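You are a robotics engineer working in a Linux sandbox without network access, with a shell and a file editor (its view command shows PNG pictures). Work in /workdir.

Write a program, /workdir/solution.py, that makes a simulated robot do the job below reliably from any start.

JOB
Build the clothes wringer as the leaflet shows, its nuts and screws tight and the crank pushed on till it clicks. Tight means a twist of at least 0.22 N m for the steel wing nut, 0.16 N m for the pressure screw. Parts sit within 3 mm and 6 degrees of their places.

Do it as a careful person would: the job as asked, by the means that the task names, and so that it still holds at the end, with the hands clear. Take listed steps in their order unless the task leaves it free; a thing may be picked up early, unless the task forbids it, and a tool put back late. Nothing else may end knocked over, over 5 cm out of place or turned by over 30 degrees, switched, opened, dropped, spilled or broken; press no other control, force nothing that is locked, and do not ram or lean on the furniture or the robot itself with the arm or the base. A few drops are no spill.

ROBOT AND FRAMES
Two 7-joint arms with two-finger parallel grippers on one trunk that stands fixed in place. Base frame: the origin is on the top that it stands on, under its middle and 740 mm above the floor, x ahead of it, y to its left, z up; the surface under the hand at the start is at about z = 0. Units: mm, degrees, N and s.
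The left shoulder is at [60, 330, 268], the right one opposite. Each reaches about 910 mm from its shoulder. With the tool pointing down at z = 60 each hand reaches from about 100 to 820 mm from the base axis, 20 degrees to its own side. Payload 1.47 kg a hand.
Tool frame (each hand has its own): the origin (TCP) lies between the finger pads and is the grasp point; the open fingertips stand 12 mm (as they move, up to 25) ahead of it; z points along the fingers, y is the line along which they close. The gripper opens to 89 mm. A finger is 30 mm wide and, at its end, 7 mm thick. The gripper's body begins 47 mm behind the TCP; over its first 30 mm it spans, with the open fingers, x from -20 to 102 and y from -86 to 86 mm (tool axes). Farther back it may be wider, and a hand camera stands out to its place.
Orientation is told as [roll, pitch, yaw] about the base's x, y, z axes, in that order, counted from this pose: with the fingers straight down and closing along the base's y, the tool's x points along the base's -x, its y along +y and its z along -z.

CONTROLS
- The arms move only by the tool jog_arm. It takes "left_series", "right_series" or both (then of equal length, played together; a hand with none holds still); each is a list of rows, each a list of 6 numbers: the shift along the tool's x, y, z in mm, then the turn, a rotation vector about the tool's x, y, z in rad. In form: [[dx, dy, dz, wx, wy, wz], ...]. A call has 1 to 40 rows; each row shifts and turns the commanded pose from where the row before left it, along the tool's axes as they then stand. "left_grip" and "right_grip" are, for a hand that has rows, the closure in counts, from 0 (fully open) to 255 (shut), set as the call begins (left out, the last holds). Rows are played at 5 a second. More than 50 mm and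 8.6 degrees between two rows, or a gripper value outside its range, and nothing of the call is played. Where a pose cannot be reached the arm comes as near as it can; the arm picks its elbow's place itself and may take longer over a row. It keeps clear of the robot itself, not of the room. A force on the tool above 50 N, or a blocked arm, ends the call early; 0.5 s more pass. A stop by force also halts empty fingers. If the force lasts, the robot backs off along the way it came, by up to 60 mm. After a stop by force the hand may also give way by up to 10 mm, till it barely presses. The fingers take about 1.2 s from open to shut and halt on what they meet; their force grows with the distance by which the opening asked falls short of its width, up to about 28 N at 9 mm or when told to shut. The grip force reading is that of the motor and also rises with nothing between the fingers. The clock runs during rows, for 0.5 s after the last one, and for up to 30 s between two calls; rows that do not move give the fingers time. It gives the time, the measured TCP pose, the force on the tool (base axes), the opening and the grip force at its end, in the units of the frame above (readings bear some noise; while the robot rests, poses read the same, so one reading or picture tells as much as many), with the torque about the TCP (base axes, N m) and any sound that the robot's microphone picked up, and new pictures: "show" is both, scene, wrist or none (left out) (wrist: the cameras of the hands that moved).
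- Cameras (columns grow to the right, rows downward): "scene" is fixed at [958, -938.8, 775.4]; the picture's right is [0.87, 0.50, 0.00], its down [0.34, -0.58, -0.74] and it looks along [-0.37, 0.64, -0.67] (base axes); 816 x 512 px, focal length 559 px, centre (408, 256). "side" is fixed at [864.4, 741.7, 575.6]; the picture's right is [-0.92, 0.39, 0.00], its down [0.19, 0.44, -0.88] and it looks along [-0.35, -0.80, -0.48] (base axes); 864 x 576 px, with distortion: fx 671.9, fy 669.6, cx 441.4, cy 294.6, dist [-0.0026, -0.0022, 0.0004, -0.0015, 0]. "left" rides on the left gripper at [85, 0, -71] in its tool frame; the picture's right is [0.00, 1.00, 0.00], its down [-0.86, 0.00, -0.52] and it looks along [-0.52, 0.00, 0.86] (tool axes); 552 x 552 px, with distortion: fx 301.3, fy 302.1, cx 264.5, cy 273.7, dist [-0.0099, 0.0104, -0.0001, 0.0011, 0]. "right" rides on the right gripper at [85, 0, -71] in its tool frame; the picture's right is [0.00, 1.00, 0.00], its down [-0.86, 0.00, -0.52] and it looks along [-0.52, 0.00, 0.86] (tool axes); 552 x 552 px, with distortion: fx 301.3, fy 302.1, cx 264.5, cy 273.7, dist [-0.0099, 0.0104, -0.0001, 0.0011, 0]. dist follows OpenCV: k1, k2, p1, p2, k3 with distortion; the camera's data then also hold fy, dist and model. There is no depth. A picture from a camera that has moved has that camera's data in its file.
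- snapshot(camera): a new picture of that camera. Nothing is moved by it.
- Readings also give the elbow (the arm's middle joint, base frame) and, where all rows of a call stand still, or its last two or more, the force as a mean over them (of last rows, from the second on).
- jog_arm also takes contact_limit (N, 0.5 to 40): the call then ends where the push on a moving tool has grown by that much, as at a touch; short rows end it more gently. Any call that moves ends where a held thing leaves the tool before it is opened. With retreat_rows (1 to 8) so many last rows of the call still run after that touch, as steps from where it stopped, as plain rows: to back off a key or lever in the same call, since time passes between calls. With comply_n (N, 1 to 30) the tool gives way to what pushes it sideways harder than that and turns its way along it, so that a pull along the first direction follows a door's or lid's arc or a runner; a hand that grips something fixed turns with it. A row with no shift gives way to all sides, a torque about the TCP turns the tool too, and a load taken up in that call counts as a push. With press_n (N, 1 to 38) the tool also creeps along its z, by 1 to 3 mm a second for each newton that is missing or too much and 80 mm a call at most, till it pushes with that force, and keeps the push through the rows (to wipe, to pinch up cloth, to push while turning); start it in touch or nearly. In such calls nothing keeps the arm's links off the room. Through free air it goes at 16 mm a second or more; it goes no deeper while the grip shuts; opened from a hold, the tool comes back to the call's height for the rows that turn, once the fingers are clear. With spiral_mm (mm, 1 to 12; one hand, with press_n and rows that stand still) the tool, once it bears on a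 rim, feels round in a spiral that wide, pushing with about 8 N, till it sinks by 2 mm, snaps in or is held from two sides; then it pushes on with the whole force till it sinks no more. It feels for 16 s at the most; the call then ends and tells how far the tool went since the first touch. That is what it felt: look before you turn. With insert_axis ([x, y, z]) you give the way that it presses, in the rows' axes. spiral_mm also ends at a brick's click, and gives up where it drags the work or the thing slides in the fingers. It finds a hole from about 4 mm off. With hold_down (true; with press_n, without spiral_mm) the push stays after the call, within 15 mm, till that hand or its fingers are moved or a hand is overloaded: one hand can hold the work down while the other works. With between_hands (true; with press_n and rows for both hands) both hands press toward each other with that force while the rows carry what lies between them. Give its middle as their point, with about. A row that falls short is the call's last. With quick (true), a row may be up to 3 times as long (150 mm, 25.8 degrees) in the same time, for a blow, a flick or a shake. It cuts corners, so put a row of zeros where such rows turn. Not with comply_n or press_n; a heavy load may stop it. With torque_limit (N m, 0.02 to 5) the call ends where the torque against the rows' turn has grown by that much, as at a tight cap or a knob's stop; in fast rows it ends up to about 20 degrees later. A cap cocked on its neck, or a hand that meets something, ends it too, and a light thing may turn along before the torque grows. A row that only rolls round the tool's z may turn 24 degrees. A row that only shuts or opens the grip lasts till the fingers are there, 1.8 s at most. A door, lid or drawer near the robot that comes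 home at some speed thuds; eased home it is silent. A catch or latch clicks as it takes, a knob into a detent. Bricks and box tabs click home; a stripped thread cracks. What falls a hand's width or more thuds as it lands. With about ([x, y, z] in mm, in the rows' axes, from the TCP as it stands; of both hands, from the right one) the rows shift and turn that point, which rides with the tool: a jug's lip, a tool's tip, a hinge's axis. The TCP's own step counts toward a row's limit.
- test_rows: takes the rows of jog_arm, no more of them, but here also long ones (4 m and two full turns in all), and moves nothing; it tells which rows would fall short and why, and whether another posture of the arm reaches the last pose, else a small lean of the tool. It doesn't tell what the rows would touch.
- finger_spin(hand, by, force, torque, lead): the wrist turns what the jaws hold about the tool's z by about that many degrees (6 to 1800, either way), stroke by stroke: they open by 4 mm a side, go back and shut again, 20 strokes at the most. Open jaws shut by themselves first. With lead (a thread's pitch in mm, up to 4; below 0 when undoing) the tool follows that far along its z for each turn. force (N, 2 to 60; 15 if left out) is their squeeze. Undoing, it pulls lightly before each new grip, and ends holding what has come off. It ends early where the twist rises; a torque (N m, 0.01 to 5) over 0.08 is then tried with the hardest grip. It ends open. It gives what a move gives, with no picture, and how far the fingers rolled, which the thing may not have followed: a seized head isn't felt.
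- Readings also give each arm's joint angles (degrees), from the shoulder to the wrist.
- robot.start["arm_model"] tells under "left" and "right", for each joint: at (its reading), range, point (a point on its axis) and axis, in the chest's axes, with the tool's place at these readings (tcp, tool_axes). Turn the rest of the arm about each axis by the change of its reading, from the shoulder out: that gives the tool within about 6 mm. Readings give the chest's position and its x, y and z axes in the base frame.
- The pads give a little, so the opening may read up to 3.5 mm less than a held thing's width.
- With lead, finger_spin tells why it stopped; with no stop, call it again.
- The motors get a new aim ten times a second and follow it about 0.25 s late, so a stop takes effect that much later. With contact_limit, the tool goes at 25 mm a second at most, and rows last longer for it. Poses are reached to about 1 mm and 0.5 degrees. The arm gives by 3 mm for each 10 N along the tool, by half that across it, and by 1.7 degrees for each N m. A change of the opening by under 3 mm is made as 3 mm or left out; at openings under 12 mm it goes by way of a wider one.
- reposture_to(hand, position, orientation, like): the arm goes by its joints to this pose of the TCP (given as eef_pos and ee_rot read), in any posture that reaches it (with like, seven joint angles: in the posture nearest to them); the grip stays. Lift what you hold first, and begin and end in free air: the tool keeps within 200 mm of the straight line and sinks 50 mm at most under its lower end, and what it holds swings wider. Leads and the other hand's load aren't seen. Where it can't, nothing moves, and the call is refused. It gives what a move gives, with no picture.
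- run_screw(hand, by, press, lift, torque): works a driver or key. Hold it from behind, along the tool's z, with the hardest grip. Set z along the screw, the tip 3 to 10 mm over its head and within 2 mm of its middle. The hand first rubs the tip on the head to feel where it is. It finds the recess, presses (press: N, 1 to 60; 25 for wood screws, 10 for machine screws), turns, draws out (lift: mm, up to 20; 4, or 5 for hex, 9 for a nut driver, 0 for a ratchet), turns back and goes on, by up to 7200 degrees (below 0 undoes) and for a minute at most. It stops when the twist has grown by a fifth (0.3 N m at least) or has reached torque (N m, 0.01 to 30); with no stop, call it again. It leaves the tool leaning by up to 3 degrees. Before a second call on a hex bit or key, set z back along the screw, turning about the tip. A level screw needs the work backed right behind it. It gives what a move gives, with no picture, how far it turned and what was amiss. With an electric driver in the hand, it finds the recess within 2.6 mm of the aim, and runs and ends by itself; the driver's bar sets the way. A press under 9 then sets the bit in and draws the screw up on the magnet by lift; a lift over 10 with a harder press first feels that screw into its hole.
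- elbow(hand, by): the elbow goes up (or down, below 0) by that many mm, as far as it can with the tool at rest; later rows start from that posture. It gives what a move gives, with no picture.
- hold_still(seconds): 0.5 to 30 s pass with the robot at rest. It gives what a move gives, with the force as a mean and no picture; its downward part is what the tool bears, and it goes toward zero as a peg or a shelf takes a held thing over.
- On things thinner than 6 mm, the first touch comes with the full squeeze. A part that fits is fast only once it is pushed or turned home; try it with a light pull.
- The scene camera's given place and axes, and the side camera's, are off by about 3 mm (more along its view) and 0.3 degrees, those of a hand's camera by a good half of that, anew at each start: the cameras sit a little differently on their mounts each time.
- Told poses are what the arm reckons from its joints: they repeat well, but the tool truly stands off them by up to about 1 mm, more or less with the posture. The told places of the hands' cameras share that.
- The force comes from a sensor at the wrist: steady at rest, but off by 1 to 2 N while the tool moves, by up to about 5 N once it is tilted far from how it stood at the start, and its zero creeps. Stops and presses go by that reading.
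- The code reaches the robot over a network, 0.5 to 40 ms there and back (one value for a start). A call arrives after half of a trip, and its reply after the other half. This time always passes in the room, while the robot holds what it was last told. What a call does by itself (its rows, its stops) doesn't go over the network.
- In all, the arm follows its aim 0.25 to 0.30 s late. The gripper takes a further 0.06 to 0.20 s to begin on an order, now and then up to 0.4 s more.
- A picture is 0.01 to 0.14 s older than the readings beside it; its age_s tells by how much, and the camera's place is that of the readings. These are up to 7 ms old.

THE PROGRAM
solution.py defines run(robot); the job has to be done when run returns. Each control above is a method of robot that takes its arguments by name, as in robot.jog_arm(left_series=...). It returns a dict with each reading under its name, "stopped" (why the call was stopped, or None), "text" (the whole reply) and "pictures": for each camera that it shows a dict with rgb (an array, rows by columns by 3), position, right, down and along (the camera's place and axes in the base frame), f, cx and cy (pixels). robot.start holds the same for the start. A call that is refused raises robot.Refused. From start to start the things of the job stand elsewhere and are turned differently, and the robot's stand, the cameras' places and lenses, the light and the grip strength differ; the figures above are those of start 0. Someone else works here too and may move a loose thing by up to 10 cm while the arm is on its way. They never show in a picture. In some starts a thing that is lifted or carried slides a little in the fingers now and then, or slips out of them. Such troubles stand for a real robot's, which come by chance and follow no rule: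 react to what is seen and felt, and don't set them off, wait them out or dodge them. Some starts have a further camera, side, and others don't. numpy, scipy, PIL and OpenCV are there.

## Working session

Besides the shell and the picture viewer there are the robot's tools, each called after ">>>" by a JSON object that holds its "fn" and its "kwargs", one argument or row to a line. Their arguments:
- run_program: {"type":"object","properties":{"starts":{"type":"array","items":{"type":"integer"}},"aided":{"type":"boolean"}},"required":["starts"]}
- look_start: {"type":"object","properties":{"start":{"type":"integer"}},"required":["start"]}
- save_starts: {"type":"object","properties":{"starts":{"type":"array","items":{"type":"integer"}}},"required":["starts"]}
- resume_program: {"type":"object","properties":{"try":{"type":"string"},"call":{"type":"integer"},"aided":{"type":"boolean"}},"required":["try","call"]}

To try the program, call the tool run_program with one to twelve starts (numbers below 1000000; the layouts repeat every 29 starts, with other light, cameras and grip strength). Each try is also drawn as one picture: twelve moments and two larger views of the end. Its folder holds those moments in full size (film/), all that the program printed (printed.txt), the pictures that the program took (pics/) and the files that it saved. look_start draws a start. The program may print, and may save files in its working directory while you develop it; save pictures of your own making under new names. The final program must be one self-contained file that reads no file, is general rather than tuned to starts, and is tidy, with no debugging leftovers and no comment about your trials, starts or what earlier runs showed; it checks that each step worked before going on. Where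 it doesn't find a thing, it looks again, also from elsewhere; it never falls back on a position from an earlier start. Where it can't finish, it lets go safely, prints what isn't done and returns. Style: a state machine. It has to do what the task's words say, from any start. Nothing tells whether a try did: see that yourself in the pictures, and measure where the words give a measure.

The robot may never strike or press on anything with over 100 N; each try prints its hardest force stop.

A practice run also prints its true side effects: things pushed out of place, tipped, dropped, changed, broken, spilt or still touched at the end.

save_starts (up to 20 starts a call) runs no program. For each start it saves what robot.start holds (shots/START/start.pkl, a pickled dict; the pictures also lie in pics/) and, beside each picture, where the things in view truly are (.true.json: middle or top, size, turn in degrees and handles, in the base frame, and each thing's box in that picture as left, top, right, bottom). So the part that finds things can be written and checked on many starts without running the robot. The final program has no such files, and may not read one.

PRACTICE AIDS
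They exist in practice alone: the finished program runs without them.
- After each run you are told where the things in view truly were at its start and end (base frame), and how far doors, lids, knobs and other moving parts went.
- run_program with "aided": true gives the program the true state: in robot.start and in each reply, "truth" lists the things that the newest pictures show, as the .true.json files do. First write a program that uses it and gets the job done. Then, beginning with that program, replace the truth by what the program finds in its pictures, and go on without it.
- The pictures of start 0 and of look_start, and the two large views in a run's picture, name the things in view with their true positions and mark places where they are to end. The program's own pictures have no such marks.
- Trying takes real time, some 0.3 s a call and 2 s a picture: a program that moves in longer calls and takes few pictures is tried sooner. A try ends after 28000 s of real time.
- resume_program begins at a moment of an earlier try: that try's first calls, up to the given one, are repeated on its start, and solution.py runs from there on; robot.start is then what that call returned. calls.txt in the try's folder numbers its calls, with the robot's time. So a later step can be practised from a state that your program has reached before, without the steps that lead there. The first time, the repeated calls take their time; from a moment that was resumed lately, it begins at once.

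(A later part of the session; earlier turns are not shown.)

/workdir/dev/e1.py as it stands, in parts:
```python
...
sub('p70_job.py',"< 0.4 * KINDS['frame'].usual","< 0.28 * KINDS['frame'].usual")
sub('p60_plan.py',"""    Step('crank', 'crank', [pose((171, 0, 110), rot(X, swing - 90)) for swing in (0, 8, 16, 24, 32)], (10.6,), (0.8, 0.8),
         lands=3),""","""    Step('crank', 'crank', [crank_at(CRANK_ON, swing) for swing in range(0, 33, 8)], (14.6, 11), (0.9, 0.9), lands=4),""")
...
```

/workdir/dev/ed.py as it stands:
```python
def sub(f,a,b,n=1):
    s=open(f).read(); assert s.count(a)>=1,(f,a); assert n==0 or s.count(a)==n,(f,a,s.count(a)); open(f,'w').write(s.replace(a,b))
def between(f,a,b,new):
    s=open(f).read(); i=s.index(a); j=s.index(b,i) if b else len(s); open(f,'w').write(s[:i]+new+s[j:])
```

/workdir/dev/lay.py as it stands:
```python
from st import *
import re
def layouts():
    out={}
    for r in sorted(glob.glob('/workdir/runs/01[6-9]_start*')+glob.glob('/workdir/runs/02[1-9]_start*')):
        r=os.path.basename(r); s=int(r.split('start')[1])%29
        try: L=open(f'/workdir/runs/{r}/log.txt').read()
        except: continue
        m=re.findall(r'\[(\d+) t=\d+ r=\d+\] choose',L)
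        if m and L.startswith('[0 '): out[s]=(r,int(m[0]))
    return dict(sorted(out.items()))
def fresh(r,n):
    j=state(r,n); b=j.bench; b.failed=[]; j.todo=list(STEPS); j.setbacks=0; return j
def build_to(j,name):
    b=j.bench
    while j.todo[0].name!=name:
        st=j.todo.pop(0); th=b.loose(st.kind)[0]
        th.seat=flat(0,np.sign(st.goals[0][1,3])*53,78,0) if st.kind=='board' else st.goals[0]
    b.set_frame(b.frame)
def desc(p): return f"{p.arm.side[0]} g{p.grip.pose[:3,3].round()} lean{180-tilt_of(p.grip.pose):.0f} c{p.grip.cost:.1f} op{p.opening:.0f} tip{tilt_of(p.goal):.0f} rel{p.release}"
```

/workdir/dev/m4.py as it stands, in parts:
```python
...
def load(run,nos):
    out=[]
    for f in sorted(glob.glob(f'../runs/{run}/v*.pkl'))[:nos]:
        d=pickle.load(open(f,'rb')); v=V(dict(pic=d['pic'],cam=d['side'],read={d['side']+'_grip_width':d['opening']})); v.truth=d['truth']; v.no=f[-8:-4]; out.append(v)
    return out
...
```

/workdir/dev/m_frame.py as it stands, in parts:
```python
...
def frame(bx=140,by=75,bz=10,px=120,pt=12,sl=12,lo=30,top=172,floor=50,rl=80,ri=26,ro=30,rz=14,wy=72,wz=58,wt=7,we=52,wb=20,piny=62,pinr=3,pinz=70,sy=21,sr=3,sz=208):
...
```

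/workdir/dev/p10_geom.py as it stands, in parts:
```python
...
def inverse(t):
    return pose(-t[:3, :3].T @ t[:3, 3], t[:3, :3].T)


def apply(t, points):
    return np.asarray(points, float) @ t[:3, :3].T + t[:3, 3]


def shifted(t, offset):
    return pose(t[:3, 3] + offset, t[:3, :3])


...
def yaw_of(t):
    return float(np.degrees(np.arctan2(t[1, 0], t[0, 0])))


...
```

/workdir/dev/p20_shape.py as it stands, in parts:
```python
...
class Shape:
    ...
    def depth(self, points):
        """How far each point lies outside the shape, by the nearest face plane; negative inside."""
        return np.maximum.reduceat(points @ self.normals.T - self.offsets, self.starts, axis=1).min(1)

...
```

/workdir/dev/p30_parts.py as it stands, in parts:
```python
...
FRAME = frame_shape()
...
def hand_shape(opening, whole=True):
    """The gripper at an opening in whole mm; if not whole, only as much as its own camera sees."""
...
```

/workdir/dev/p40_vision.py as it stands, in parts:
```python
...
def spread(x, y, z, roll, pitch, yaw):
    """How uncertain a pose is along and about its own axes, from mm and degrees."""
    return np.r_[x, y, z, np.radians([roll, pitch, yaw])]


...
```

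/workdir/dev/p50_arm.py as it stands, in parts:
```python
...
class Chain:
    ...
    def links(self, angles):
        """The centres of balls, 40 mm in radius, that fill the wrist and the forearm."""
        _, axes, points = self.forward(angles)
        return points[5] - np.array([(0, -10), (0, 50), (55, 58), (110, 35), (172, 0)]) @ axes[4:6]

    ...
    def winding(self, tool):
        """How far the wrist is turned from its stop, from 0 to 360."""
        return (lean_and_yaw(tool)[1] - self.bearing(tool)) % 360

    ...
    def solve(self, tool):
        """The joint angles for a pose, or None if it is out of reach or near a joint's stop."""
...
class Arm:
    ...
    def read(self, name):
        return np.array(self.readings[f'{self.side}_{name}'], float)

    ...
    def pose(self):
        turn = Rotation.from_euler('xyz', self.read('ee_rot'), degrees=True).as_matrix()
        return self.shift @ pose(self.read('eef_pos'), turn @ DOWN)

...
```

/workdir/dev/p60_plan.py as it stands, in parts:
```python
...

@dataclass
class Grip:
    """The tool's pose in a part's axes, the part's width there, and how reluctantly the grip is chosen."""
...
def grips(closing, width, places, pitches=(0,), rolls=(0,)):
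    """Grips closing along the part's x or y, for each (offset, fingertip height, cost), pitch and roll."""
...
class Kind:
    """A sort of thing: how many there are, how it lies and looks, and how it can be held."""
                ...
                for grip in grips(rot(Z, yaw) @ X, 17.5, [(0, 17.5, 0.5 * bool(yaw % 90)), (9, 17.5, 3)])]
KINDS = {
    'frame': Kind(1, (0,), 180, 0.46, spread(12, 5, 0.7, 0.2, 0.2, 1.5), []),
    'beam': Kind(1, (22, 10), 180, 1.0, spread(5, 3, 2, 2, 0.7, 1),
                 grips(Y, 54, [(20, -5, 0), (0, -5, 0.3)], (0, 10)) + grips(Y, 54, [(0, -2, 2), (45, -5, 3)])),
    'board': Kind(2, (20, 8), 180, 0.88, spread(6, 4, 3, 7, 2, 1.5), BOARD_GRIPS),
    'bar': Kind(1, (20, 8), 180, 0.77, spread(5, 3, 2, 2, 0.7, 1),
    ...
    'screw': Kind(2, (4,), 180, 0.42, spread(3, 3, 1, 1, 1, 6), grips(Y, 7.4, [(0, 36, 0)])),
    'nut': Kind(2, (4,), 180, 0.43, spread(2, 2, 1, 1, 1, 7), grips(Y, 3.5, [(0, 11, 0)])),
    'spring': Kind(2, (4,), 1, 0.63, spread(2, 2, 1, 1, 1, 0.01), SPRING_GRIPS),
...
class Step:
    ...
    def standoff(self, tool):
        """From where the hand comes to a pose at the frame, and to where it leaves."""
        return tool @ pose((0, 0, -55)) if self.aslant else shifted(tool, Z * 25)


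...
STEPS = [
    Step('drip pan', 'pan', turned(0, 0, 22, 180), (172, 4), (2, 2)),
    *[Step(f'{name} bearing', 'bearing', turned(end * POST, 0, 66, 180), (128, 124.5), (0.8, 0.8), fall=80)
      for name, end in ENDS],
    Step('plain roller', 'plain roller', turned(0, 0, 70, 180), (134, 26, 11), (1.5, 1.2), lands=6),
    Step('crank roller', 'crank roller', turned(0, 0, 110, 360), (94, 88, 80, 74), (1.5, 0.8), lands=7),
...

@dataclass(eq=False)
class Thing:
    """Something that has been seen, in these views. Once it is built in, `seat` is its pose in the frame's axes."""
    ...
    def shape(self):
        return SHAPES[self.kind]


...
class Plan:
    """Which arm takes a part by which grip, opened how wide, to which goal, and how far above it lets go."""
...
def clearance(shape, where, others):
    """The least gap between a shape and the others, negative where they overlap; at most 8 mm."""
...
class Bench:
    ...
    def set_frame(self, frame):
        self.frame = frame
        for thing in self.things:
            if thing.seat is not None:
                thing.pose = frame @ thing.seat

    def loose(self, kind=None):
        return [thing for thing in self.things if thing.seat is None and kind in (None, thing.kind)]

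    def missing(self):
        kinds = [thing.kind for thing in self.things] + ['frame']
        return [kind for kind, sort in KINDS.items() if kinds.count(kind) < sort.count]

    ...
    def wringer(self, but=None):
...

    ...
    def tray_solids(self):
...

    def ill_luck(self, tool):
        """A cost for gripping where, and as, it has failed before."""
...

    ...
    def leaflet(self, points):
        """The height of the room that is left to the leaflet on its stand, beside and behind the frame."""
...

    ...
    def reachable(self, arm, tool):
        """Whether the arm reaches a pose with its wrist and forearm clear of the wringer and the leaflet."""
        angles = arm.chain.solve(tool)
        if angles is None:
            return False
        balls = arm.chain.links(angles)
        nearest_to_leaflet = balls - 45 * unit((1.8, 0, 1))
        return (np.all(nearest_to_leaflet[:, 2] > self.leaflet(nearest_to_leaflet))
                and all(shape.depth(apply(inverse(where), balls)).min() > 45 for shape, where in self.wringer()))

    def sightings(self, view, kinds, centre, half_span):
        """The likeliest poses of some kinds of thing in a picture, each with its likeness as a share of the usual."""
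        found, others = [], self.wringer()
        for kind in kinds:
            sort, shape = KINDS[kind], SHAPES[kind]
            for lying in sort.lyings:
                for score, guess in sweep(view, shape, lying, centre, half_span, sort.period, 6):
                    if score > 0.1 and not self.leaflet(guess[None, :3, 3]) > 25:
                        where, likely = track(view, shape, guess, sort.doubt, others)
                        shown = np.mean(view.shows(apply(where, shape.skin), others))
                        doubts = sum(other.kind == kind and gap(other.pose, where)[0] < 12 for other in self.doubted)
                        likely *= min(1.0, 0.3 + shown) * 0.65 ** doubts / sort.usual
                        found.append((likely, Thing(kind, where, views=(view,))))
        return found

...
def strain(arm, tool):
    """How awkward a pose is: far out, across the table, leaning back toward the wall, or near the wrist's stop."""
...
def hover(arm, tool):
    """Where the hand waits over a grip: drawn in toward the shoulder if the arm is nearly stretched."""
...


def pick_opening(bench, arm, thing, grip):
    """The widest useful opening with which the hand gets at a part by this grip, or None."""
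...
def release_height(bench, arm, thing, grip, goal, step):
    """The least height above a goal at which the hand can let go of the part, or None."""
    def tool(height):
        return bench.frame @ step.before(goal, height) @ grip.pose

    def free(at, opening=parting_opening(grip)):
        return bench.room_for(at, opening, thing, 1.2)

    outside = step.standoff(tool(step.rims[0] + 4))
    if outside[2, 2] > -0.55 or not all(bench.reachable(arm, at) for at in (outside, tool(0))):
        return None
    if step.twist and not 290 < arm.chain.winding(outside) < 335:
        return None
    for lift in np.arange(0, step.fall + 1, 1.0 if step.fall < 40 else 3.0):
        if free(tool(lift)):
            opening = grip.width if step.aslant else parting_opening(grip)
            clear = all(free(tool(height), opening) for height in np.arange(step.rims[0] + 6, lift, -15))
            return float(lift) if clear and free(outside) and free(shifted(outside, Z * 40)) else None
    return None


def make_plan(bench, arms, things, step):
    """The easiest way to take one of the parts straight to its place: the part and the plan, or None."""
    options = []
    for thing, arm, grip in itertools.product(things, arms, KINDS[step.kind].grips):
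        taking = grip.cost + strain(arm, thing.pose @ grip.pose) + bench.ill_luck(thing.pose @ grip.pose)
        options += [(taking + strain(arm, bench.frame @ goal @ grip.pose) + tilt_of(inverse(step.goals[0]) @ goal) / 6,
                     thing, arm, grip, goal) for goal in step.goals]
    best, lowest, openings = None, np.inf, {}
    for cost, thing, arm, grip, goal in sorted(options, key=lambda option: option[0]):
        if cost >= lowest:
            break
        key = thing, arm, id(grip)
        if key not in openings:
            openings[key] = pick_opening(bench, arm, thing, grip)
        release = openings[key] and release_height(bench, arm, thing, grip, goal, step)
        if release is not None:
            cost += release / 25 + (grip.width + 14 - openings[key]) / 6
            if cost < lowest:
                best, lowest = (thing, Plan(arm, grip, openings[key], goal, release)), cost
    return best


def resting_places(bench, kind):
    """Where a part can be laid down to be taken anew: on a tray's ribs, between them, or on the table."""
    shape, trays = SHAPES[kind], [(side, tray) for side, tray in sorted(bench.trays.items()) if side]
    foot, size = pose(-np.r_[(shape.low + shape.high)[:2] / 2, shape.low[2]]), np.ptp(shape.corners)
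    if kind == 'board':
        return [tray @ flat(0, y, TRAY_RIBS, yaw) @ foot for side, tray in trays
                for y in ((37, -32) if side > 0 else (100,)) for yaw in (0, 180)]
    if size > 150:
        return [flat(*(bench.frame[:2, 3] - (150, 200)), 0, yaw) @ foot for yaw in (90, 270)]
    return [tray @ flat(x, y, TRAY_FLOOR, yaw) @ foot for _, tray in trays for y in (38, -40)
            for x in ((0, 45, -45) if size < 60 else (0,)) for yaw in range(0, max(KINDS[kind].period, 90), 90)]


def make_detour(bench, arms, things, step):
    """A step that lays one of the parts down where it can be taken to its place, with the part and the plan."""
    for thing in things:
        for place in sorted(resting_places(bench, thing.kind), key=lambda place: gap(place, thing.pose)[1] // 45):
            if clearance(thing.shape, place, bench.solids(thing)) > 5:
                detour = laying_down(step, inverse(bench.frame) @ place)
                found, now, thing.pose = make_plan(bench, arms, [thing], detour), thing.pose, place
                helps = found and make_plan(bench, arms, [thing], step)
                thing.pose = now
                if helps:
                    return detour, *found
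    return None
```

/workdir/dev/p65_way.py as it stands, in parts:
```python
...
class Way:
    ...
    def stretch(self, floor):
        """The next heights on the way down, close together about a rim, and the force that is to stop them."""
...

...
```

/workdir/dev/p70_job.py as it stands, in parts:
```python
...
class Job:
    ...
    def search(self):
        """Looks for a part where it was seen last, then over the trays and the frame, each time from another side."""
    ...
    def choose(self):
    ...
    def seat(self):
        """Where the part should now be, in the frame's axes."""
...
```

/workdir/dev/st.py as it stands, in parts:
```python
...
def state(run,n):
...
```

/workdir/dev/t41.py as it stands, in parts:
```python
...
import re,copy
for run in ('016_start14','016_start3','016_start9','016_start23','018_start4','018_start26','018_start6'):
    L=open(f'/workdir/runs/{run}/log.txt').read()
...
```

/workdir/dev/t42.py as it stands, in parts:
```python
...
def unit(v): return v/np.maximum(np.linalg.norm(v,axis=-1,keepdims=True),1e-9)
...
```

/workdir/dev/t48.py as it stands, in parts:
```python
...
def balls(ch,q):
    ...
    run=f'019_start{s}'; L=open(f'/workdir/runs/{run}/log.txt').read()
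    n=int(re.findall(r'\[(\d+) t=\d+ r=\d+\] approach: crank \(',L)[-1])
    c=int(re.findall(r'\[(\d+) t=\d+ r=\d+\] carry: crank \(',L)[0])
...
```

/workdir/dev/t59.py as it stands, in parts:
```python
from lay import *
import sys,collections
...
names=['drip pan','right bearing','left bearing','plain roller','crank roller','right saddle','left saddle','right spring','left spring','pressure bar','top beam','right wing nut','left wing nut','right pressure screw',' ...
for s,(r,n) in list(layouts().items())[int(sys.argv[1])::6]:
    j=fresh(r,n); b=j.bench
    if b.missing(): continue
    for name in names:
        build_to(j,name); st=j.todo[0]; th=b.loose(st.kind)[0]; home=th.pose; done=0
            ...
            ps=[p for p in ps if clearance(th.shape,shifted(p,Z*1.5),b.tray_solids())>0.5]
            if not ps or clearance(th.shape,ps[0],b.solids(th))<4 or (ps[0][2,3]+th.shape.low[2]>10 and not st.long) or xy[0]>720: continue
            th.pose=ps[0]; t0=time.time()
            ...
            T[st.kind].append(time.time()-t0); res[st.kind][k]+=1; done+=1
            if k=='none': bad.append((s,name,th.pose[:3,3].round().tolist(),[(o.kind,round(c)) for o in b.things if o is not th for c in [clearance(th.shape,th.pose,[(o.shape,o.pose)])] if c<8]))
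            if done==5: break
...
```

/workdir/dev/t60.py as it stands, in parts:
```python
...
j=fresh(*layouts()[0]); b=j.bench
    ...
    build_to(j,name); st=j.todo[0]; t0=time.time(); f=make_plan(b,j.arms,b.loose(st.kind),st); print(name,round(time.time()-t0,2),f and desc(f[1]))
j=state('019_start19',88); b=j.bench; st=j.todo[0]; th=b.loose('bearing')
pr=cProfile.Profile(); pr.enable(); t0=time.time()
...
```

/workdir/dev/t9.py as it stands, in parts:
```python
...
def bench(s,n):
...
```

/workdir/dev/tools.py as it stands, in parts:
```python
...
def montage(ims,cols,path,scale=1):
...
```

```bash
cd /workdir/dev; python - <<'E'
from ed import *
P='p60_plan.py'
between(P,'    best, lowest, openings = None','def resting_places','''    best, lowest, openings, releases = None, np.inf, {}, {}
    for cost, thing, arm, grip, goal in sorted(options, key=lambda option: option[0]):
        if cost >= lowest:
            break
        taking, leaving = (thing, arm, grip), (arm, grip.width, *np.round(goal @ grip.pose, 2).flat)
        if taking not in openings:
            openings[taking] = pick_opening(bench, arm, thing, grip)
        if openings[taking] and leaving not in releases:
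            releases[leaving] = release_height(bench, arm, thing, grip, goal, step)
        if openings[taking] and releases[leaving] is not None:
            cost += releases[leaving] / 25 + (grip.width + 14 - openings[taking]) / 6
            if cost < lowest:
                best, lowest = (thing, Plan(arm, grip, openings[taking], goal, releases[leaving])), cost
    return best


''')
sub(P,'''@dataclass
class Grip:''','''@dataclass(eq=False)
class Grip:''')
sub(P,'''    for thing in things:
        for place in sorted(''','''    for thing in things:
        if not any(pick_opening(bench, arm, thing, grip) for arm in arms for grip in KINDS[thing.kind].grips):
            continue
        for place in sorted(''')
sub(P,'''        taking = grip.cost + strain(arm, thing.pose @ grip.pose) + bench.ill_luck(thing.pose @ grip.pose)
        options += [(taking + strain''','''        cost = grip.cost + strain(arm, thing.pose @ grip.pose) + bench.ill_luck(thing.pose @ grip.pose)
        options += [(cost + strain''')
sub('lay.py',"j=state(r,n); b=j.bench; b.failed=[];","j=state(r,n); b=j.bench; b.failed=[]; b.things=[t for t in b.things if t.seat is None];")
sub('t60.py',"j=state('019_start19',88); b=j.bench; st=j.todo[0]; th=b.loose('bearing')","j=state('019_start19',79); b=j.bench; st=j.todo[0]; th=b.loose('bearing'); th[0].pose=state('019_start19',90).bench.doubted[0].pose")
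E
timeout 500 python t60.py | cut -c1-170
```

```text
[('bar', [532.0, 115.0, 20.0]), ('pan', [534.0, 48.0, 14.0])]
drip pan 0.42 r g[-22.   0.  26.] lean0 c1.0 op64 tip0 rel0.0
right bearing 2.01 r g[  0. -15.  25.] lean0 c0.6 op47 tip0 rel51.0
plain roller 0.4 r g[-22.   0.  15.] lean0 c0.0 op46 tip0 rel0.0
right saddle 0.14 r g[ 0. 15. 16.] lean0 c0.0 op47 tip0 rel12.0
right spring 2.06 r g[ 0.  0. 42.] lean0 c0.0 op32 tip0 rel30.0
right wing nut 0.12 r g[ 0.  0. 35.] lean0 c0.0 op18 tip0 rel0.0
near feed board 0.69 r g[40.  4. 15.] lean14 c1.6 op60 tip20 rel0.0
None 1.712174892425537
('r g[ 0.  0. 25.] lean0 c2.0 op52 tip0 rel0.0', array([ 563.96, -580.61,   14.  ])) 5.304551124572754
         1167984 function calls (1167748 primitive calls) in 5.305 seconds

   Ordered by: cumulative time
   List reduced from 200 to 14 due to restriction <14>

   ncalls  tottime  percall  cumtime  percall filename:lineno(function)
        3    0.008    0.003    4.928    1.643 /workdir/dev/p60_plan.py:414(make_plan)
      889    0.026    0.000    3.903    0.004 /workdir/dev/p60_plan.py:275(room_for)
      898    1.057    0.001    3.772    0.004 /workdir/dev/p60_plan.py:193(clearance)
       25    0.006    0.000    3.661    0.146 /workdir/dev/p60_plan.py:393(release_height)
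        1    0.000    0.000    3.592    3.592 /workdir/dev/p60_plan.py:450(make_detour)
      695    0.003    0.000    3.163    0.005 /workdir/dev/p60_plan.py:398(free)
  455/225    0.002    0.000    1.670    0.007 {built-in method builtins.all}
      158    0.004    0.000    1.504    0.010 /workdir/dev/p60_plan.py:380(pick_opening)
      298    0.006    0.000    0.943    0.003 /workdir/dev/p60_plan.py:283(reachable)
    52363    0.860    0.000    0.882    0.000 /workdir/dev/p10_geom.py:37(apply)
      298    0.140    0.000    0.835    0.003 /workdir/dev/p50_arm.py:84(solve)
    51895    0.792    0.000    0.792    0.000 {method 'reduce' of 'numpy.ufunc' objects}
```

```bash
cd /workdir/dev; sed -i 's/\[int(sys.argv\[1\])::6\]/[int(sys.argv[1])::7]/' t59.py; (timeout 570 python t59.py 0 > /tmp/a0 &  timeout 570 python t59.py 3 > /tmp/a1; wait); cat /tmp/a0 /tmp/a1
```

```text
pan {'direct': 11, 'none': 1, 'detour': 1} max t 2.4
bearing {'none': 4, 'direct': 29, 'detour': 2} max t 6.2
plain roller {'direct': 14, 'detour': 4, 'none': 2} max t 1.7
crank roller {'direct': 20} max t 0.1
saddle {'direct': 40} max t 1.8
spring {'none': 5, 'direct': 35} max t 2.1
bar {'direct': 18, 'none': 2} max t 1.7
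beam {'direct': 20} max t 0.1
nut {'direct': 19, 'none': 21} max t 0.2
screw {'direct': 18, 'none': 2} max t 0.2
board {'detour': 12, 'direct': 2, 'none': 6} max t 14.6
crank {'direct': 18, 'detour': 2} max t 0.7
(0, 'right bearing', [602.0, -537.0, 14.0], [('board', 7), ('bearing', 4)])
(0, 'right bearing', [605.0, -496.0, 14.0], [('crank roller', 7), ('bearing', 5)])
(0, 'right bearing', [601.0, -537.0, 14.0], [('board', 6), ('bearing', 8)])
(0, 'right spring', [589.0, -250.0, 4.0], [('screw', 8)])
(0, 'pressure bar', [529.0, 37.0, 10.0], [])
(0, 'right wing nut', [620.0, -197.0, 4.0], [])
(0, 'right wing nut', [711.0, -160.0, 0.0], [])
(0, 'right wing nut', [624.0, -192.0, 4.0], [])
(0, 'left wing nut', [711.0, -305.0, 0.0], [])
(0, 'left wing nut', [615.0, -357.0, 4.0], [])
(0, 'right pressure screw', [624.0, -283.0, 4.0], [('screw', 5)])
(7, 'plain roller', [499.0, -347.0, 24.0], [])
(7, 'right spring', [719.0, -58.0, 0.0], [])
(7, 'right wing nut', [631.0, -194.0, 4.0], [])
(7, 'right wing nut', [617.0, -130.0, 4.0], [])
(7, 'left wing nut', [696.0, -266.0, 0.0], [])
(7, 'left wing nut', [706.0, -237.0, 0.0], [])
(7, 'right pressure screw', [633.0, -217.0, 4.0], [])
(7, 'near feed board', [516.0, 382.0, 6.0], [])
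(14, 'drip pan', [436.0, -29.0, 14.0], [])
(14, 'plain roller', [454.0, -367.0, 34.0], [])
(14, 'right spring', [600.0, -229.0, 4.0], [('screw', 8)])
(14, 'right spring', [607.0, -237.0, 4.0], [('screw', 5)])
(14, 'right wing nut', [645.0, -298.0, 4.0], [])
(14, 'right wing nut', [649.0, -325.0, 4.0], [])
(14, 'left wing nut', [641.0, -329.0, 4.0], [])
(14, 'left wing nut', [600.0, -264.0, 4.0], [('screw', 6)])
(14, 'left wing nut', [682.0, -364.0, 4.0], [])
(14, 'left wing nut', [648.0, -281.0, 4.0], [])
(14, 'left wing nut', [652.0, -260.0, 4.0], [])
(14, 'near feed board', [474.0, 295.0, 6.0], [])
(14, 'near feed board', [487.0, 338.0, 6.0], [])
(14, 'near feed board', [511.0, 183.0, 20.0], [])
(14, 'near feed board', [534.0, 180.0, 20.0], [])
(14, 'near feed board', [389.0, 306.0, 6.0], [])
(22, 'right bearing', [525.0, -535.0, 14.0], [('saddle', 6)])
(22, 'right spring', [616.0, -279.0, 4.0], [('screw', 8)])
(22, 'pressure bar', [544.0, -3.0, 10.0], [])
(22, 'right wing nut', [595.0, -290.0, 4.0], [('screw', 6)])
(22, 'right wing nut', [702.0, -279.0, 0.0], [])
(22, 'right wing nut', [584.0, -307.0, 4.0], [('screw', 6)])
(22, 'left wing nut', [591.0, -279.0, 4.0], [('screw', 4)])
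(22, 'left wing nut', [598.0, -226.0, 4.0], [('screw', 5)])
pan {'direct': 14, 'none': 4} max t 2.0
bearing {'none': 3, 'direct': 25, 'detour': 3} max t 4.7
plain roller {'direct': 13, 'detour': 3, 'none': 4} max t 2.3
crank roller {'direct': 20} max t 0.2
saddle {'direct': 40} max t 1.8
spring {'direct': 39, 'none': 1} max t 4.2
bar {'direct': 19, 'none': 1} max t 1.0
beam {'direct': 20} max t 0.1
nut {'direct': 14, 'none': 26} max t 0.2
screw {'direct': 18, 'none': 2} max t 0.3
board {'none': 20} max t 15.1
crank {'direct': 16, 'detour': 4} max t 1.2
(3, 'drip pan', [537.0, 39.0, 14.0], [('bar', 4)])
(3, 'right bearing', [615.0, -581.0, 14.0], [('board', 5), ('bearing', 6)])
(3, 'right wing nut', [595.0, -301.0, 4.0], [('screw', 8)])
(3, 'right wing nut', [606.0, -280.0, 4.0], [('screw', 7), ('screw', 6)])
(3, 'right wing nut', [709.0, -251.0, 0.0], [])
(3, 'left wing nut', [685.0, -264.0, 4.0], [])
(3, 'left wing nut', [641.0, -361.0, 4.0], [])
(3, 'right pressure screw', [540.0, -217.0, 0.0], [])
(3, 'near feed board', [523.0, 176.0, 20.0], [])
(3, 'near feed board', [523.0, 300.0, 6.0], [])
(3, 'near feed board', [538.0, 184.0, 20.0], [])
(3, 'near feed board', [544.0, 165.0, 20.0], [])
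(3, 'near feed board', [519.0, 286.0, 6.0], [])
(10, 'drip pan', [472.0, -2.0, 14.0], [])
(10, 'drip pan', [460.0, 24.0, 14.0], [('bar', 6)])
(10, 'right wing nut', [606.0, -278.0, 4.0], [('screw', 5)])
(10, 'right wing nut', [716.0, -402.0, 0.0], [])
(10, 'right wing nut', [709.0, -241.0, 0.0], [])
(10, 'left wing nut', [669.0, -170.0, 4.0], [])
(10, 'left wing nut', [709.0, -201.0, 0.0], [])
(10, 'left wing nut', [706.0, -254.0, 0.0], [])
(10, 'left wing nut', [600.0, -289.0, 4.0], [('screw', 5), ('screw', 6)])
(10, 'left wing nut', [628.0, -314.0, 4.0], [])
(10, 'near feed board', [519.0, 119.0, 10.0], [])
(10, 'near feed board', [541.0, 154.0, 20.0], [])
(10, 'near feed board', [489.0, 144.0, 20.0], [])
(10, 'near feed board', [537.0, 183.0, 20.0], [])
(10, 'near feed board', [538.0, 295.0, 6.0], [])
(18, 'drip pan', [472.0, 28.0, 14.0], [])
(18, 'plain roller', [582.0, -378.0, 20.0], [])
(18, 'right wing nut', [675.0, -244.0, 4.0], [])
(18, 'right wing nut', [701.0, -320.0, 0.0], [])
(18, 'right wing nut', [578.0, -281.0, 4.0], [('screw', 5)])
(18, 'right wing nut', [687.0, -370.0, 0.0], [])
(18, 'left wing nut', [583.0, -248.0, 4.0], [('screw', 6)])
(18, 'left wing nut', [698.0, -304.0, 0.0], [])
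(18, 'left wing nut', [626.0, -304.0, 4.0], [])
(18, 'left wing nut', [595.0, -289.0, 4.0], [('screw', 6), ('screw', 5)])
(18, 'near feed board', [502.0, 292.0, 6.0], [])
(18, 'near feed board', [540.0, 180.0, 20.0], [])
(18, 'near feed board', [536.0, 162.0, 20.0], [])
(18, 'near feed board', [511.0, 283.0, 6.0], [])
(18, 'near feed board', [535.0, 140.0, 10.0], [])
(25, 'right bearing', [590.0, -550.0, 14.0], [('bearing', 6)])
(25, 'right bearing', [512.0, -587.0, 14.0], [('saddle', 5)])
(25, 'plain roller', [458.0, -373.0, 34.0], [])
(25, 'plain roller', [471.0, -368.0, 24.0], [])
(25, 'plain roller', [553.0, -450.0, 24.0], [])
(25, 'right spring', [610.0, -284.0, 4.0], [('screw', 8)])
(25, 'pressure bar', [538.0, -7.0, 10.0], [])
(25, 'right wing nut', [672.0, -372.0, 4.0], [])
(25, 'right wing nut', [709.0, -233.0, 0.0], [])
(25, 'right wing nut', [697.0, -306.0, 0.0], [])
(25, 'right wing nut', [622.0, -267.0, 4.0], [])
(25, 'left wing nut', [633.0, -299.0, 4.0], [])
(25, 'right pressure screw', [576.0, -320.0, 4.0], [('screw', 7)])
(25, 'near feed board', [528.0, 123.0, 10.0], [])
(25, 'near feed board', [514.0, 160.0, 20.0], [])
(25, 'near feed board', [509.0, 310.0, 6.0], [])
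(25, 'near feed board', [536.0, 126.0, 10.0], [])
(25, 'near feed board', [541.0, 174.0, 20.0], [])
```

```bash
cd /workdir/dev; cat > why.py <<'E'
from lay import *
import collections
def why(j,th,st):
    b=j.bench; c=collections.Counter()
    for arm in j.arms:
        for g in KINDS[th.kind].grips:
            tool=th.pose@g.pose; h=hand_shape(int(max(13,g.width+6))); ch=arm.chain; hv=hover(arm,tool)
            if pick_opening(b,arm,th,g): r='OK' + ('' if any(release_height(b,arm,th,g,goal,st) is not None for goal in st.goals) else '-nogoal')
            elif ch.stretch(tool)>.965: r='far'
            elif not 15<ch.winding(tool)<345: r='wind'
            elif ch.solve(tool) is None or ch.solve(hv) is None: r='solve'
            elif not b.reachable(arm,tool) or not b.reachable(arm,hv): r='links'
            else:
                way=[tool,tool@pose((0,0,-30)),shifted(tool@pose((0,0,-30)),Z*35),hv]
                r='+'.join(sorted({k for at in way for k,s in [('tray',b.tray_solids()),('frame',[(FRAME,b.frame)])]+[(o.kind,[(o.shape,o.pose)]) for o in b.things if o is not th] if clearance(h,at,s)<1.2})) or 'room'
            c[arm.side[0]+':'+r]+=1
    return dict(c)
E
python - <<'E'
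s=open('/workdir/dev/t59.py').read()
s=s.replace('from lay import *','from why import *').replace("[(o.kind,round(c)) for o in b.things if o is not th for c in [clearance(th.shape,th.pose,[(o.shape,o.pose)])] if c<8]","round(yaw_of(th.pose)),why(j,th,st)").replace("for name in names:","for name in (sys.argv[3].split(',') if len(sys.argv)>3 else names):").replace("::7]","::int(sys.argv[2])]").replace("xy[0]>720","xy[0]>690")
open('/workdir/dev/t59.py','w').write(s)
E
(timeout 570 python t59.py 0 13 "drip pan,right bearing,plain roller,right spring,right wing nut,near feed board" > /tmp/a0 &  timeout 570 python t59.py 3 11 "drip pan,right bearing,plain roller,right spring,right wing nut" > /tmp/a1; wait); cat /tmp/a0 /tmp/a1 | tr -d "'" | cut -c1-230
```

```text
pan {direct: 8, none: 2} max t 1.3
bearing {none: 3, direct: 6, detour: 2} max t 4.0
plain roller {detour: 5, direct: 8, none: 2} max t 2.4
spring {direct: 13, none: 2} max t 4.5
nut {direct: 7, none: 8} max t 0.2
board {detour: 4, direct: 1, none: 10} max t 15.0
(0, right bearing, [602.0, -537.0, 14.0], 95, {l:far: 34, r:board: 18, r:bearing+board: 10, r:bearing: 6})
(0, right bearing, [605.0, -496.0, 14.0], 76, {l:far: 34, r:wind: 13, r:crank roller: 8, r:bearing+crank roller: 5, r:bearing: 8})
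(0, right bearing, [601.0, -537.0, 14.0], 114, {l:far: 34, r:board: 24, r:bearing+board: 4, r:bearing: 6})
(0, right wing nut, [684.0, -173.0, 4.0], 82, {l:far: 2, r:tray: 2})
(13, drip pan, [482.0, 32.0, 14.0], 172, {l:bar: 34, r:bar: 34})
(13, plain roller, [583.0, -453.0, 24.0], 176, {l:far: 40, r:crank roller: 20, r:wind: 20})
(13, right spring, [613.0, -234.0, 4.0], 21, {l:far: 36, r:screw: 10, r:screw+spring: 16, r:wind: 3, r:spring: 7})
(13, right wing nut, [632.0, -297.0, 4.0], 77, {l:far: 2, r:screw: 2})
(13, right wing nut, [679.0, -223.0, 4.0], 101, {l:far: 2, r:tray: 2})
(13, near feed board, [597.0, 266.0, 6.0], 174, {l:tray: 18, l:wind: 18, r:far: 36})
(13, near feed board, [525.0, 160.0, 20.0], -170, {l:OK-nogoal: 31, l:solve: 5, r:OK-nogoal: 26, r:far: 10})
(13, near feed board, [506.0, 126.0, 10.0], -164, {l:tray: 15, l:solve: 5, l:OK-nogoal: 16, r:tray: 13, r:solve: 5, r:far: 4, r:OK-nogoal: 14})
(13, near feed board, [537.0, 300.0, 6.0], 164, {l:room: 15, l:wind: 13, l:OK-nogoal: 7, l:tray: 1, r:far: 36})
(13, near feed board, [530.0, 163.0, 20.0], -169, {l:OK-nogoal: 31, l:solve: 5, r:OK-nogoal: 24, r:far: 12})
(27, drip pan, [459.0, -1.0, 14.0], -2, {l:tray: 12, l:room: 22, r:tray: 12, r:room: 22})
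(27, plain roller, [477.0, -457.0, 24.0], -4, {l:far: 40, r:wind: 18, r:crank roller: 15, r:solve: 7})
(27, right spring, [604.0, -245.0, 4.0], -12, {l:far: 36, r:spring: 6, r:screw: 10, r:screw+spring: 17, r:wind: 3})
(27, right wing nut, [621.0, -266.0, 4.0], 84, {l:far: 2, r:screw: 2})
(27, right wing nut, [607.0, -344.0, 4.0], 80, {l:far: 2, r:screw+tray: 2})
(27, right wing nut, [615.0, -298.0, 4.0], 105, {l:far: 2, r:screw: 2})
(27, right wing nut, [589.0, -301.0, 4.0], 102, {l:far: 2, r:screw: 2})
(27, right wing nut, [624.0, -256.0, 4.0], 107, {l:far: 2, r:screw: 2})
(27, near feed board, [515.0, 173.0, 20.0], -173, {l:OK-nogoal: 31, l:solve: 5, r:OK-nogoal: 24, r:far: 12})
(27, near feed board, [489.0, 124.0, 10.0], 155, {l:tray: 10, l:wind: 18, l:OK-nogoal: 8, r:tray: 20, r:OK-nogoal: 16})
(27, near feed board, [539.0, 141.0, 10.0], 169, {l:tray: 15, l:wind: 13, l:OK-nogoal: 8, r:tray: 10, r:far: 12, r:OK-nogoal: 14})
(27, near feed board, [450.0, 271.0, 6.0], 179, {l:tray: 22, l:wind: 14, r:tray: 14, r:far: 22})
(27, near feed board, [494.0, 178.0, 20.0], 168, {l:OK-nogoal: 20, l:wind: 16, r:OK-nogoal: 24, r:far: 12})
pan {direct: 12, none: 1, detour: 2} max t 2.6
bearing {none: 1, detour: 3, direct: 7} max t 4.3
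plain roller {direct: 8, none: 5, detour: 2} max t 2.3
spring {direct: 13, none: 2} max t 5.6
nut {direct: 8, none: 7} max t 0.2
(3, drip pan, [537.0, 39.0, 14.0], 176, {l:bar: 34, r:bar: 34})
(3, right bearing, [615.0, -581.0, 14.0], 101, {l:far: 34, r:board: 16, r:bearing+board: 12, r:bearing: 6})
(3, plain roller, [474.0, -450.0, 24.0], 4, {l:far: 40, r:crank roller: 29, r:solve: 11})
(3, right wing nut, [596.0, -259.0, 4.0], 117, {l:far: 2, r:screw+tray: 2})
(14, plain roller, [462.0, -376.0, 34.0], -1, {l:far: 40, r:wind: 20, r:bearing+frame: 12, r:solve: 5, r:frame: 3})
(14, plain roller, [496.0, -364.0, 34.0], -3, {l:far: 40, r:wind: 20, r:bearing+frame: 9, r:frame: 7, r:solve: 4})
(14, plain roller, [480.0, -445.0, 24.0], -2, {l:far: 40, r:wind: 15, r:crank roller: 15, r:solve: 10})
(14, right spring, [623.0, -284.0, 4.0], 19, {l:far: 36, r:screw: 28, r:solve: 3, r:wind: 3, r:room: 2})
(14, right spring, [616.0, -234.0, 4.0], -10, {l:far: 36, r:screw: 21, r:spring: 4, r:screw+spring: 8, r:wind: 3})
(14, right wing nut, [643.0, -326.0, 4.0], 92, {l:far: 2, r:screw: 2})
(26, plain roller, [477.0, -369.0, 34.0], 174, {l:far: 40, r:frame: 6, r:bearing+frame: 9, r:wind: 20, r:solve: 5})
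(26, right wing nut, [600.0, -371.0, 4.0], 67, {l:far: 2, r:tray: 2})
(26, right wing nut, [621.0, -332.0, 4.0], 78, {l:far: 2, r:screw+tray: 2})
(26, right wing nut, [620.0, -307.0, 4.0], 65, {l:far: 2, r:screw: 2})
(26, right wing nut, [616.0, -295.0, 4.0], 104, {l:far: 2, r:screw: 2})
(26, right wing nut, [614.0, -247.0, 4.0], 94, {l:far: 2, r:screw: 2})
```

```bash
cd /workdir/dev; cat > t61.py <<'E'
from lay import *
for r,kind in (('016_start14','spring'),('016_start3','saddle'),('019_start24','saddle'),('019_start12','bearing'),('019_start18','bearing'),('019_start19','bearing'),('016_start0','pan')):
    L=open(f'/workdir/runs/{r}/log.txt').read(); i=L.index(f'the {kind} is no longer')
    n0=int(re.findall(r'\[(\d+) t=\d+ r=\d+\] approach',L[:i])[-1]); j=state(r,n0); old=j.thing.pose
    m=re.search(r"took in \[.*?'%s', [^\[]*\[([^\]]*)\]"%kind,L[i:]); new=np.array(eval(m[1]))
    n1=int(re.search(r'\[(\d+) t=\d+ r=\d+\] choose',L[i+m.end():])[1]); j=state(r,n1)
    th=min(j.bench.things+j.bench.doubted,key=lambda t:np.linalg.norm(t.pose[:3,3]-new))
    def d(o):
        a=apply(inverse(o[1])@th.pose,th.shape.skin); return round(float(o[0].depth(a).min()))
    near=sorted((d((o.shape,o.pose)),o.kind) for o in j.bench.things if o is not th and o.seat is None)[:3]
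    print(r,kind,'pick no',len(STEPS)-len(j.todo)+1,old[:3,3].round(),round(yaw_of(old)),'->',th.pose[:3,3].round(),round(yaw_of(th.pose)),'moved',round(np.linalg.norm((old-th.pose)[:2,3])),near)
E
python t61.py 2>&1 | cut -c1-200; cat > t62.py <<'E'
from lay import *
import sys
for s,(r,n) in list(layouts().items())[int(sys.argv[1])::2]:
    j=fresh(r,n); b=j.bench; t0=time.time(); out=[]
    if b.missing(): continue
    build_to(j,sys.argv[2]) if len(sys.argv)>2 else 0
    for _ in range(26):
        if not j.todo: break
        nx=j.choose()
        if nx!=j.approach: out.append('NO PLAN '+j.step.name); j.todo.pop(0); continue
        st,th,p=j.step,j.thing,j.plan
        if st.kind=='board' or not st.lasting or p.grip.cost>1.2: out.append(st.name.split()[0 if st.kind=='board' else -1]+(' ' if st.lasting else ' DETOUR ')+p.arm.side[0]+' c%.1f'%p.grip.cost)
        th.pose=b.frame@p.goal
        if st.lasting: j.site=b.frame; j.clicked=True; th.seat=j.seat(); b.set_frame(b.frame); j.todo.pop(0)
    print(s,round(time.time()-t0),'s',' | '.join(out),flush=True)
E
(timeout 500 python t62.py 0 "near feed board" > /tmp/a0 &  timeout 500 python t62.py 1 "near feed board" > /tmp/a1; wait); cat /tmp/a0 /tmp/a1 | sort -n
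```

```text
016_start14 spring pick no 9 [ 674. -201.    4.] 0 -> [ 665. -115.    3.] 0 moved 86 [(10, 'crank'), (112, 'nut'), (113, 'screw')]
016_start3 saddle pick no 7 [ 421. -578.   18.] 96 -> [ 486. -561.   19.] 96 moved 67 [(37, 'board'), (197, 'nut'), (246, 'nut')]
019_start24 saddle pick no 6 [ 472. -528.   18.] 166 -> [ 549. -516.   18.] 166 moved 78 [(27, 'board'), (118, 'saddle'), (200, 'nut')]
019_start12 bearing pick no 3 [ 567. -566.   14.] 90 -> [ 533. -607.   14.] 88 moved 54 [(21, 'saddle'), (27, 'board'), (72, 'crank roller')]
019_start18 bearing pick no 3 [ 634. -577.   14.] 136 -> [ 577. -569.   14.] 127 moved 57 [(12, 'crank roller'), (26, 'saddle'), (32, 'board')]
019_start19 bearing pick no 3 [ 634. -586.   14.] 89 -> [ 590. -561.   14.] 89 moved 51 [(9, 'crank roller'), (49, 'board'), (73, 'saddle')]
016_start0 pan pick no 1 [538.  53.  16.] 2 -> [584.  58.  14.] 2 moved 47 [(18, 'bar'), (70, 'crank'), (77, 'beam')]
0 4 s near DETOUR l c0.0 | near r c1.6 | far r c0.0
1 3 s near DETOUR l c0.3 | near r c0.6 | far r c0.0
2 26 s NO PLAN near feed board | NO PLAN far feed board
3 29 s NO PLAN near feed board | NO PLAN far feed board
4 29 s NO PLAN near feed board | NO PLAN far feed board
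5 4 s near DETOUR l c0.0 | near r c1.6 | far r c0.0
6 4 s near DETOUR l c0.3 | near r c0.6 | far r c0.0
7 5 s near DETOUR l c0.0 | near r c0.6 | far r c0.0
8 10 s near r c0.0 | NO PLAN far feed board
10 29 s NO PLAN near feed board | NO PLAN far feed board
11 2 s near r c0.6 | far r c0.0
12 7 s NO PLAN near feed board | NO PLAN far feed board
13 30 s NO PLAN near feed board | NO PLAN far feed board
14 28 s NO PLAN near feed board | NO PLAN far feed board
15 31 s NO PLAN near feed board | NO PLAN far feed board
17 31 s NO PLAN near feed board | NO PLAN far feed board
18 29 s NO PLAN near feed board | NO PLAN far feed board
20 30 s NO PLAN near feed board | NO PLAN far feed board
21 30 s NO PLAN near feed board | NO PLAN far feed board
22 4 s near r c1.6 | far DETOUR r c1.0 | far r c0.0
23 1 s near r c0.6 | far r c0.0
24 4 s near DETOUR l c0.0 | near r c1.6 | far r c0.0
25 26 s NO PLAN near feed board | NO PLAN far feed board
26 2 s near r c0.6 | far r c0.0 | crank DETOUR r c2.0
27 29 s NO PLAN near feed board | NO PLAN far feed board
28 7 s NO PLAN near feed board | NO PLAN far feed board
```

```bash
cd /workdir/dev; cat > t63.py <<'E'
from lay import *
for s in (11,12,13,17,18,20,21,24,25,27,28):
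    run=f'019_start{s}'; L=open(f'/workdir/runs/{run}/log.txt').read()
    n=int(re.findall(r'\[(\d+) t=\d+ r=\d+\] let_go: near',L)[-1]); j=state(run,n); a=j.plan.arm; b=j.bench
    foot=min(b.frame[0,3]-110,340); out=[]
    for q in (a.read('joint angles'),a.chain.solve(a.aim),a.chain.solve(j.step.standoff(shifted(a.aim,Z*12)))):
        B=a.chain.links(q); lf=(B-(foot,0,0))@unit([1.8,0,1])-40; k=lf.argmin()
        out.append((round(lf[k]),int(k),B[k].round().tolist()))
    print(s,a.side,b.frame[:2,3].round(),out,round(min(sh.depth(apply(inverse(w),a.chain.links(a.chain.solve(a.aim)))).min() for sh,w in b.wringer())-40))
E
python t63.py; ls /workdir/shots | head -40 | tr '\n' ' '; python - <<'E'
import json,glob
t=json.load(open(glob.glob('/workdir/shots/0/pics/*scene*.true.json')[0]))
print([ (x.get('name')) for x in (t if isinstance(t,list) else t.get('things',t))])
E
```

```text
11 left [ 452. -205.] [(-3, 2, [248.0, -105.0, 242.0]), (-8, 2, [246.0, -104.0, 235.0]), (-12, 2, [209.0, -108.0, 293.0])] 56
12 left [ 442. -217.] [(-16, 2, [219.0, -163.0, 254.0]), (-19, 2, [219.0, -163.0, 245.0]), (-21, 2, [184.0, -171.0, 305.0])] 54
13 left [ 452. -220.] [(-12, 2, [232.0, -158.0, 252.0]), (-16, 2, [232.0, -158.0, 243.0]), (-19, 2, [196.0, -165.0, 303.0])] 56
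17 left [ 446. -213.] [(-16, 2, [224.0, -156.0, 253.0]), (-17, 2, [226.0, -156.0, 245.0]), (-19, 2, [191.0, -165.0, 305.0])] 57
18 left [ 460. -200.] [(-5, 2, [241.0, -135.0, 250.0]), (-10, 2, [240.0, -136.0, 241.0]), (-13, 2, [204.0, -144.0, 301.0])] 59
20 left [ 441. -224.] [(-17, 2, [217.0, -170.0, 251.0]), (-19, 2, [219.0, -169.0, 244.0]), (-21, 2, [184.0, -177.0, 304.0])] 56
21 left [ 446. -211.] [(-10, 2, [234.0, -128.0, 245.0]), (-14, 2, [233.0, -129.0, 239.0]), (-17, 2, [197.0, -134.0, 298.0])] 64
24 left [ 443. -160.] [(-12, 2, [221.0, -110.0, 258.0]), (-16, 2, [224.0, -109.0, 246.0]), (-19, 2, [188.0, -120.0, 305.0])] 66
25 left [ 457. -201.] [(-9, 2, [234.0, -142.0, 255.0]), (-13, 2, [235.0, -141.0, 243.0]), (-16, 2, [200.0, -149.0, 302.0])] 61
27 left [ 460. -222.] [(-5, 2, [243.0, -148.0, 247.0]), (-7, 2, [243.0, -150.0, 242.0]), (-9, 2, [208.0, -157.0, 302.0])] 59
28 left [ 448. -216.] [(-13, 2, [231.0, -140.0, 250.0]), (-13, 2, [235.0, -141.0, 242.0]), (-15, 2, [199.0, -148.0, 301.0])] 58
0 1 10 11 12 13 14 15 16 17 18 19 2 20 21 22 23 24 25 26 27 28 29 3 4 5 6 7 8 9 ['wringer frame', 'drip pan', 'plain roller', 'crank roller', 'brass bearing', 'saddle block', 'coil spring', 'feed board', 'brass bearing', 'saddle block', 'coil spring', 'feed board', 'pressure bar', 'top beam', 'steel wing nut', 'pressure screw']
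```

```bash
cd /workdir/dev; python - <<'E'
from lib import *
from PIL import Image
ims=[np.array(Image.open(f).convert('RGB')) for s in (2,12) for f in sorted(glob.glob(f'/workdir/shots/{s}/pics/*scene.png'))[:1]]
montage(ims,2,'/workdir/pics/m.png')
E
```

```text
(no output)
```

View /workdir/pics/m.png

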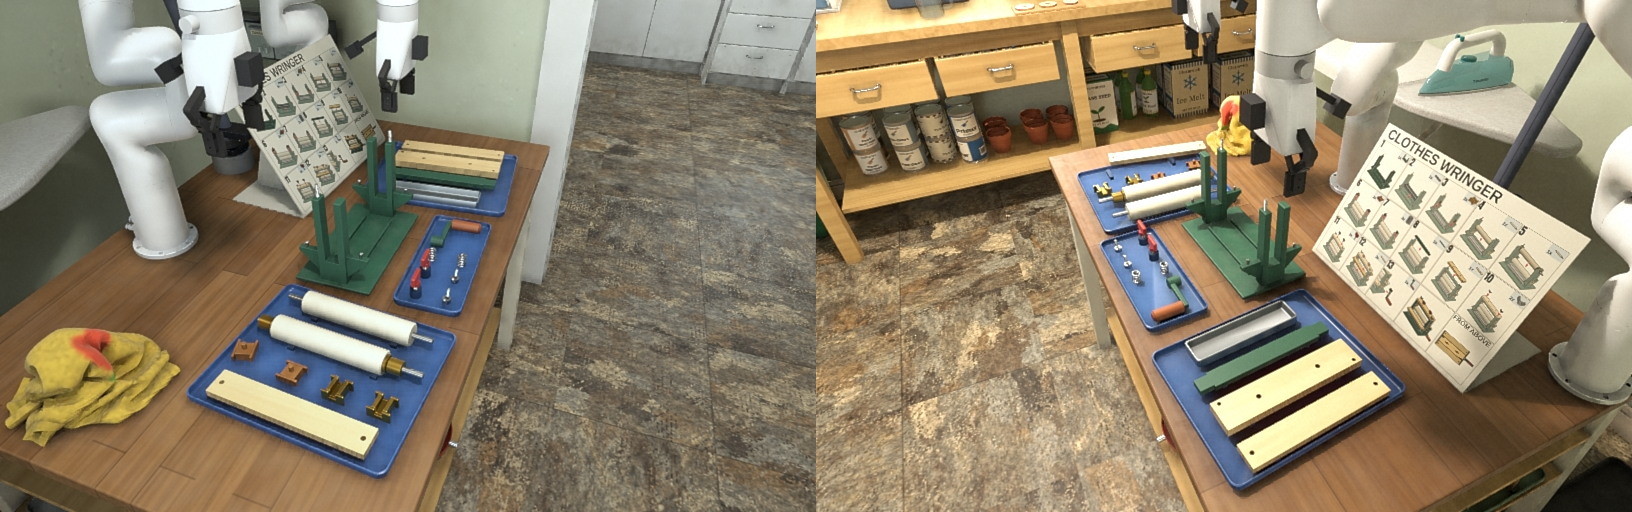

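```bash
cd /workdir/dev; python - <<'E'
from ed import *
P='p60_plan.py'
between(P,"        nearest_to_leaflet = balls","    def sightings(","""        return (np.all(balls[:, 2] > self.leaflet(balls - X * 10))
                and all(shape.depth(apply(inverse(where), balls)).min() > 45 for shape, where in self.wringer()))

""")
sub(P,"""    'nut': Kind(2, (4,), 180, 0.43, spread(2, 2, 1, 1, 1, 7), grips(Y, 3.5, [(0, 11, 0)])),""","""    'nut': Kind(2, (4,), 180, 0.43, spread(2, 2, 1, 1, 1, 7), NUT_GRIPS),""")
sub(P,"""KINDS = {""","""NUT_GRIPS = (grips(Y, 3.5, [(0, 11, 0), (0, 13.8, 2), (18, 13.8, 3)]) + grips(X, 36, [(0, 13.8, 3), (10, 13.8, 4)])
             + grips(Y, 3.5, [(14, 11, 4)], (25,)))
KINDS = {""")
sub(P,"""    if step.twist and not 290 < arm.chain.winding(outside) < 335:""","""    centred = grip.width < 10 and np.allclose(grip.pose[:2, 2:], 0)
    if step.twist and not (centred and 290 < arm.chain.winding(outside) < 335):""")
sub(P,"""for x in ((0, 45, -45) if size < 60 else (0,))""","""for x in ((0, 45, -45) if size < 60 else (0,))""")
E
(timeout 500 python t62.py 0 "near feed board" > /tmp/a0 &  timeout 500 python t62.py 1 "near feed board" > /tmp/a1; wait); cat /tmp/a0 /tmp/a1 | sort -n;  (timeout 570 python t59.py 0 13 "right wing nut,near feed board" > /tmp/a0 &  timeout 570 python t59.py 3 11 "right wing nut,right pressure screw" > /tmp/a1; wait); cat /tmp/a0 /tmp/a1 | tr -d "'" | cut -c1-230
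```

```text
0 1 s near l c0.0 | far r c0.0
1 1 s near l c0.3 | far r c0.0
2 2 s near DETOUR l c2.0 | near l c0.0 | far r c0.0
3 4 s near DETOUR l c1.0 | near l c0.0 | far DETOUR r c1.0 | far r c0.0
4 0 s near l c0.0 | far r c0.0
5 1 s near l c0.0 | far r c0.0
6 3 s near DETOUR l c0.3 | near l c0.0 | far r c0.0
7 1 s near l c0.0 | far r c0.0
8 1 s near l c0.3 | far r c0.0
10 0 s near l c0.0 | far r c0.0
11 1 s near l c0.0 | far r c0.0
12 0 s near l c0.0 | far r c0.0
13 0 s near l c0.0 | far r c0.0
14 1 s near l c0.3 | far r c0.0
15 1 s near l c0.3 | far r c0.0
17 1 s near l c0.0 | far r c0.0
18 1 s near l c0.0 | far r c0.0
20 1 s near l c0.0 | far r c0.3
21 0 s near l c0.0 | far r c0.0
22 2 s near l c0.0 | far DETOUR r c1.0 | far r c0.0
23 1 s near l c0.0 | far r c0.0
24 1 s near l c0.0 | far r c0.0
25 1 s near l c0.0 | far r c0.0
26 2 s near l c0.0 | far r c0.0 | crank DETOUR r c2.0
27 1 s near l c0.0 | far r c0.0
28 1 s near l c0.0 | far r c0.0
nut {detour: 5, direct: 8, none: 2} max t 1.6
board {direct: 8, detour: 7} max t 2.2
(0, right wing nut, [617.0, -262.0, 4.0], 113, {l:far: 20, l:links: 2, r:screw: 19, r:solve: 3})
(13, right wing nut, [585.0, -312.0, 4.0], 72, {l:far: 22, r:screw+tray: 6, r:screw: 12, r:beam+crank roller+screw: 1, r:bar+beam+crank roller+screw: 1, r:frame+screw+tray: 2})
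nut {detour: 4, direct: 9, none: 2} max t 1.0
screw {direct: 15} max t 0.2
(26, right wing nut, [611.0, -279.0, 4.0], 81, {l:far: 22, r:screw: 19, r:wind: 3})
(26, right wing nut, [590.0, -276.0, 4.0], 108, {l:far: 20, l:links: 2, r:screw: 17, r:wind: 3, r:screw+tray: 2})
```

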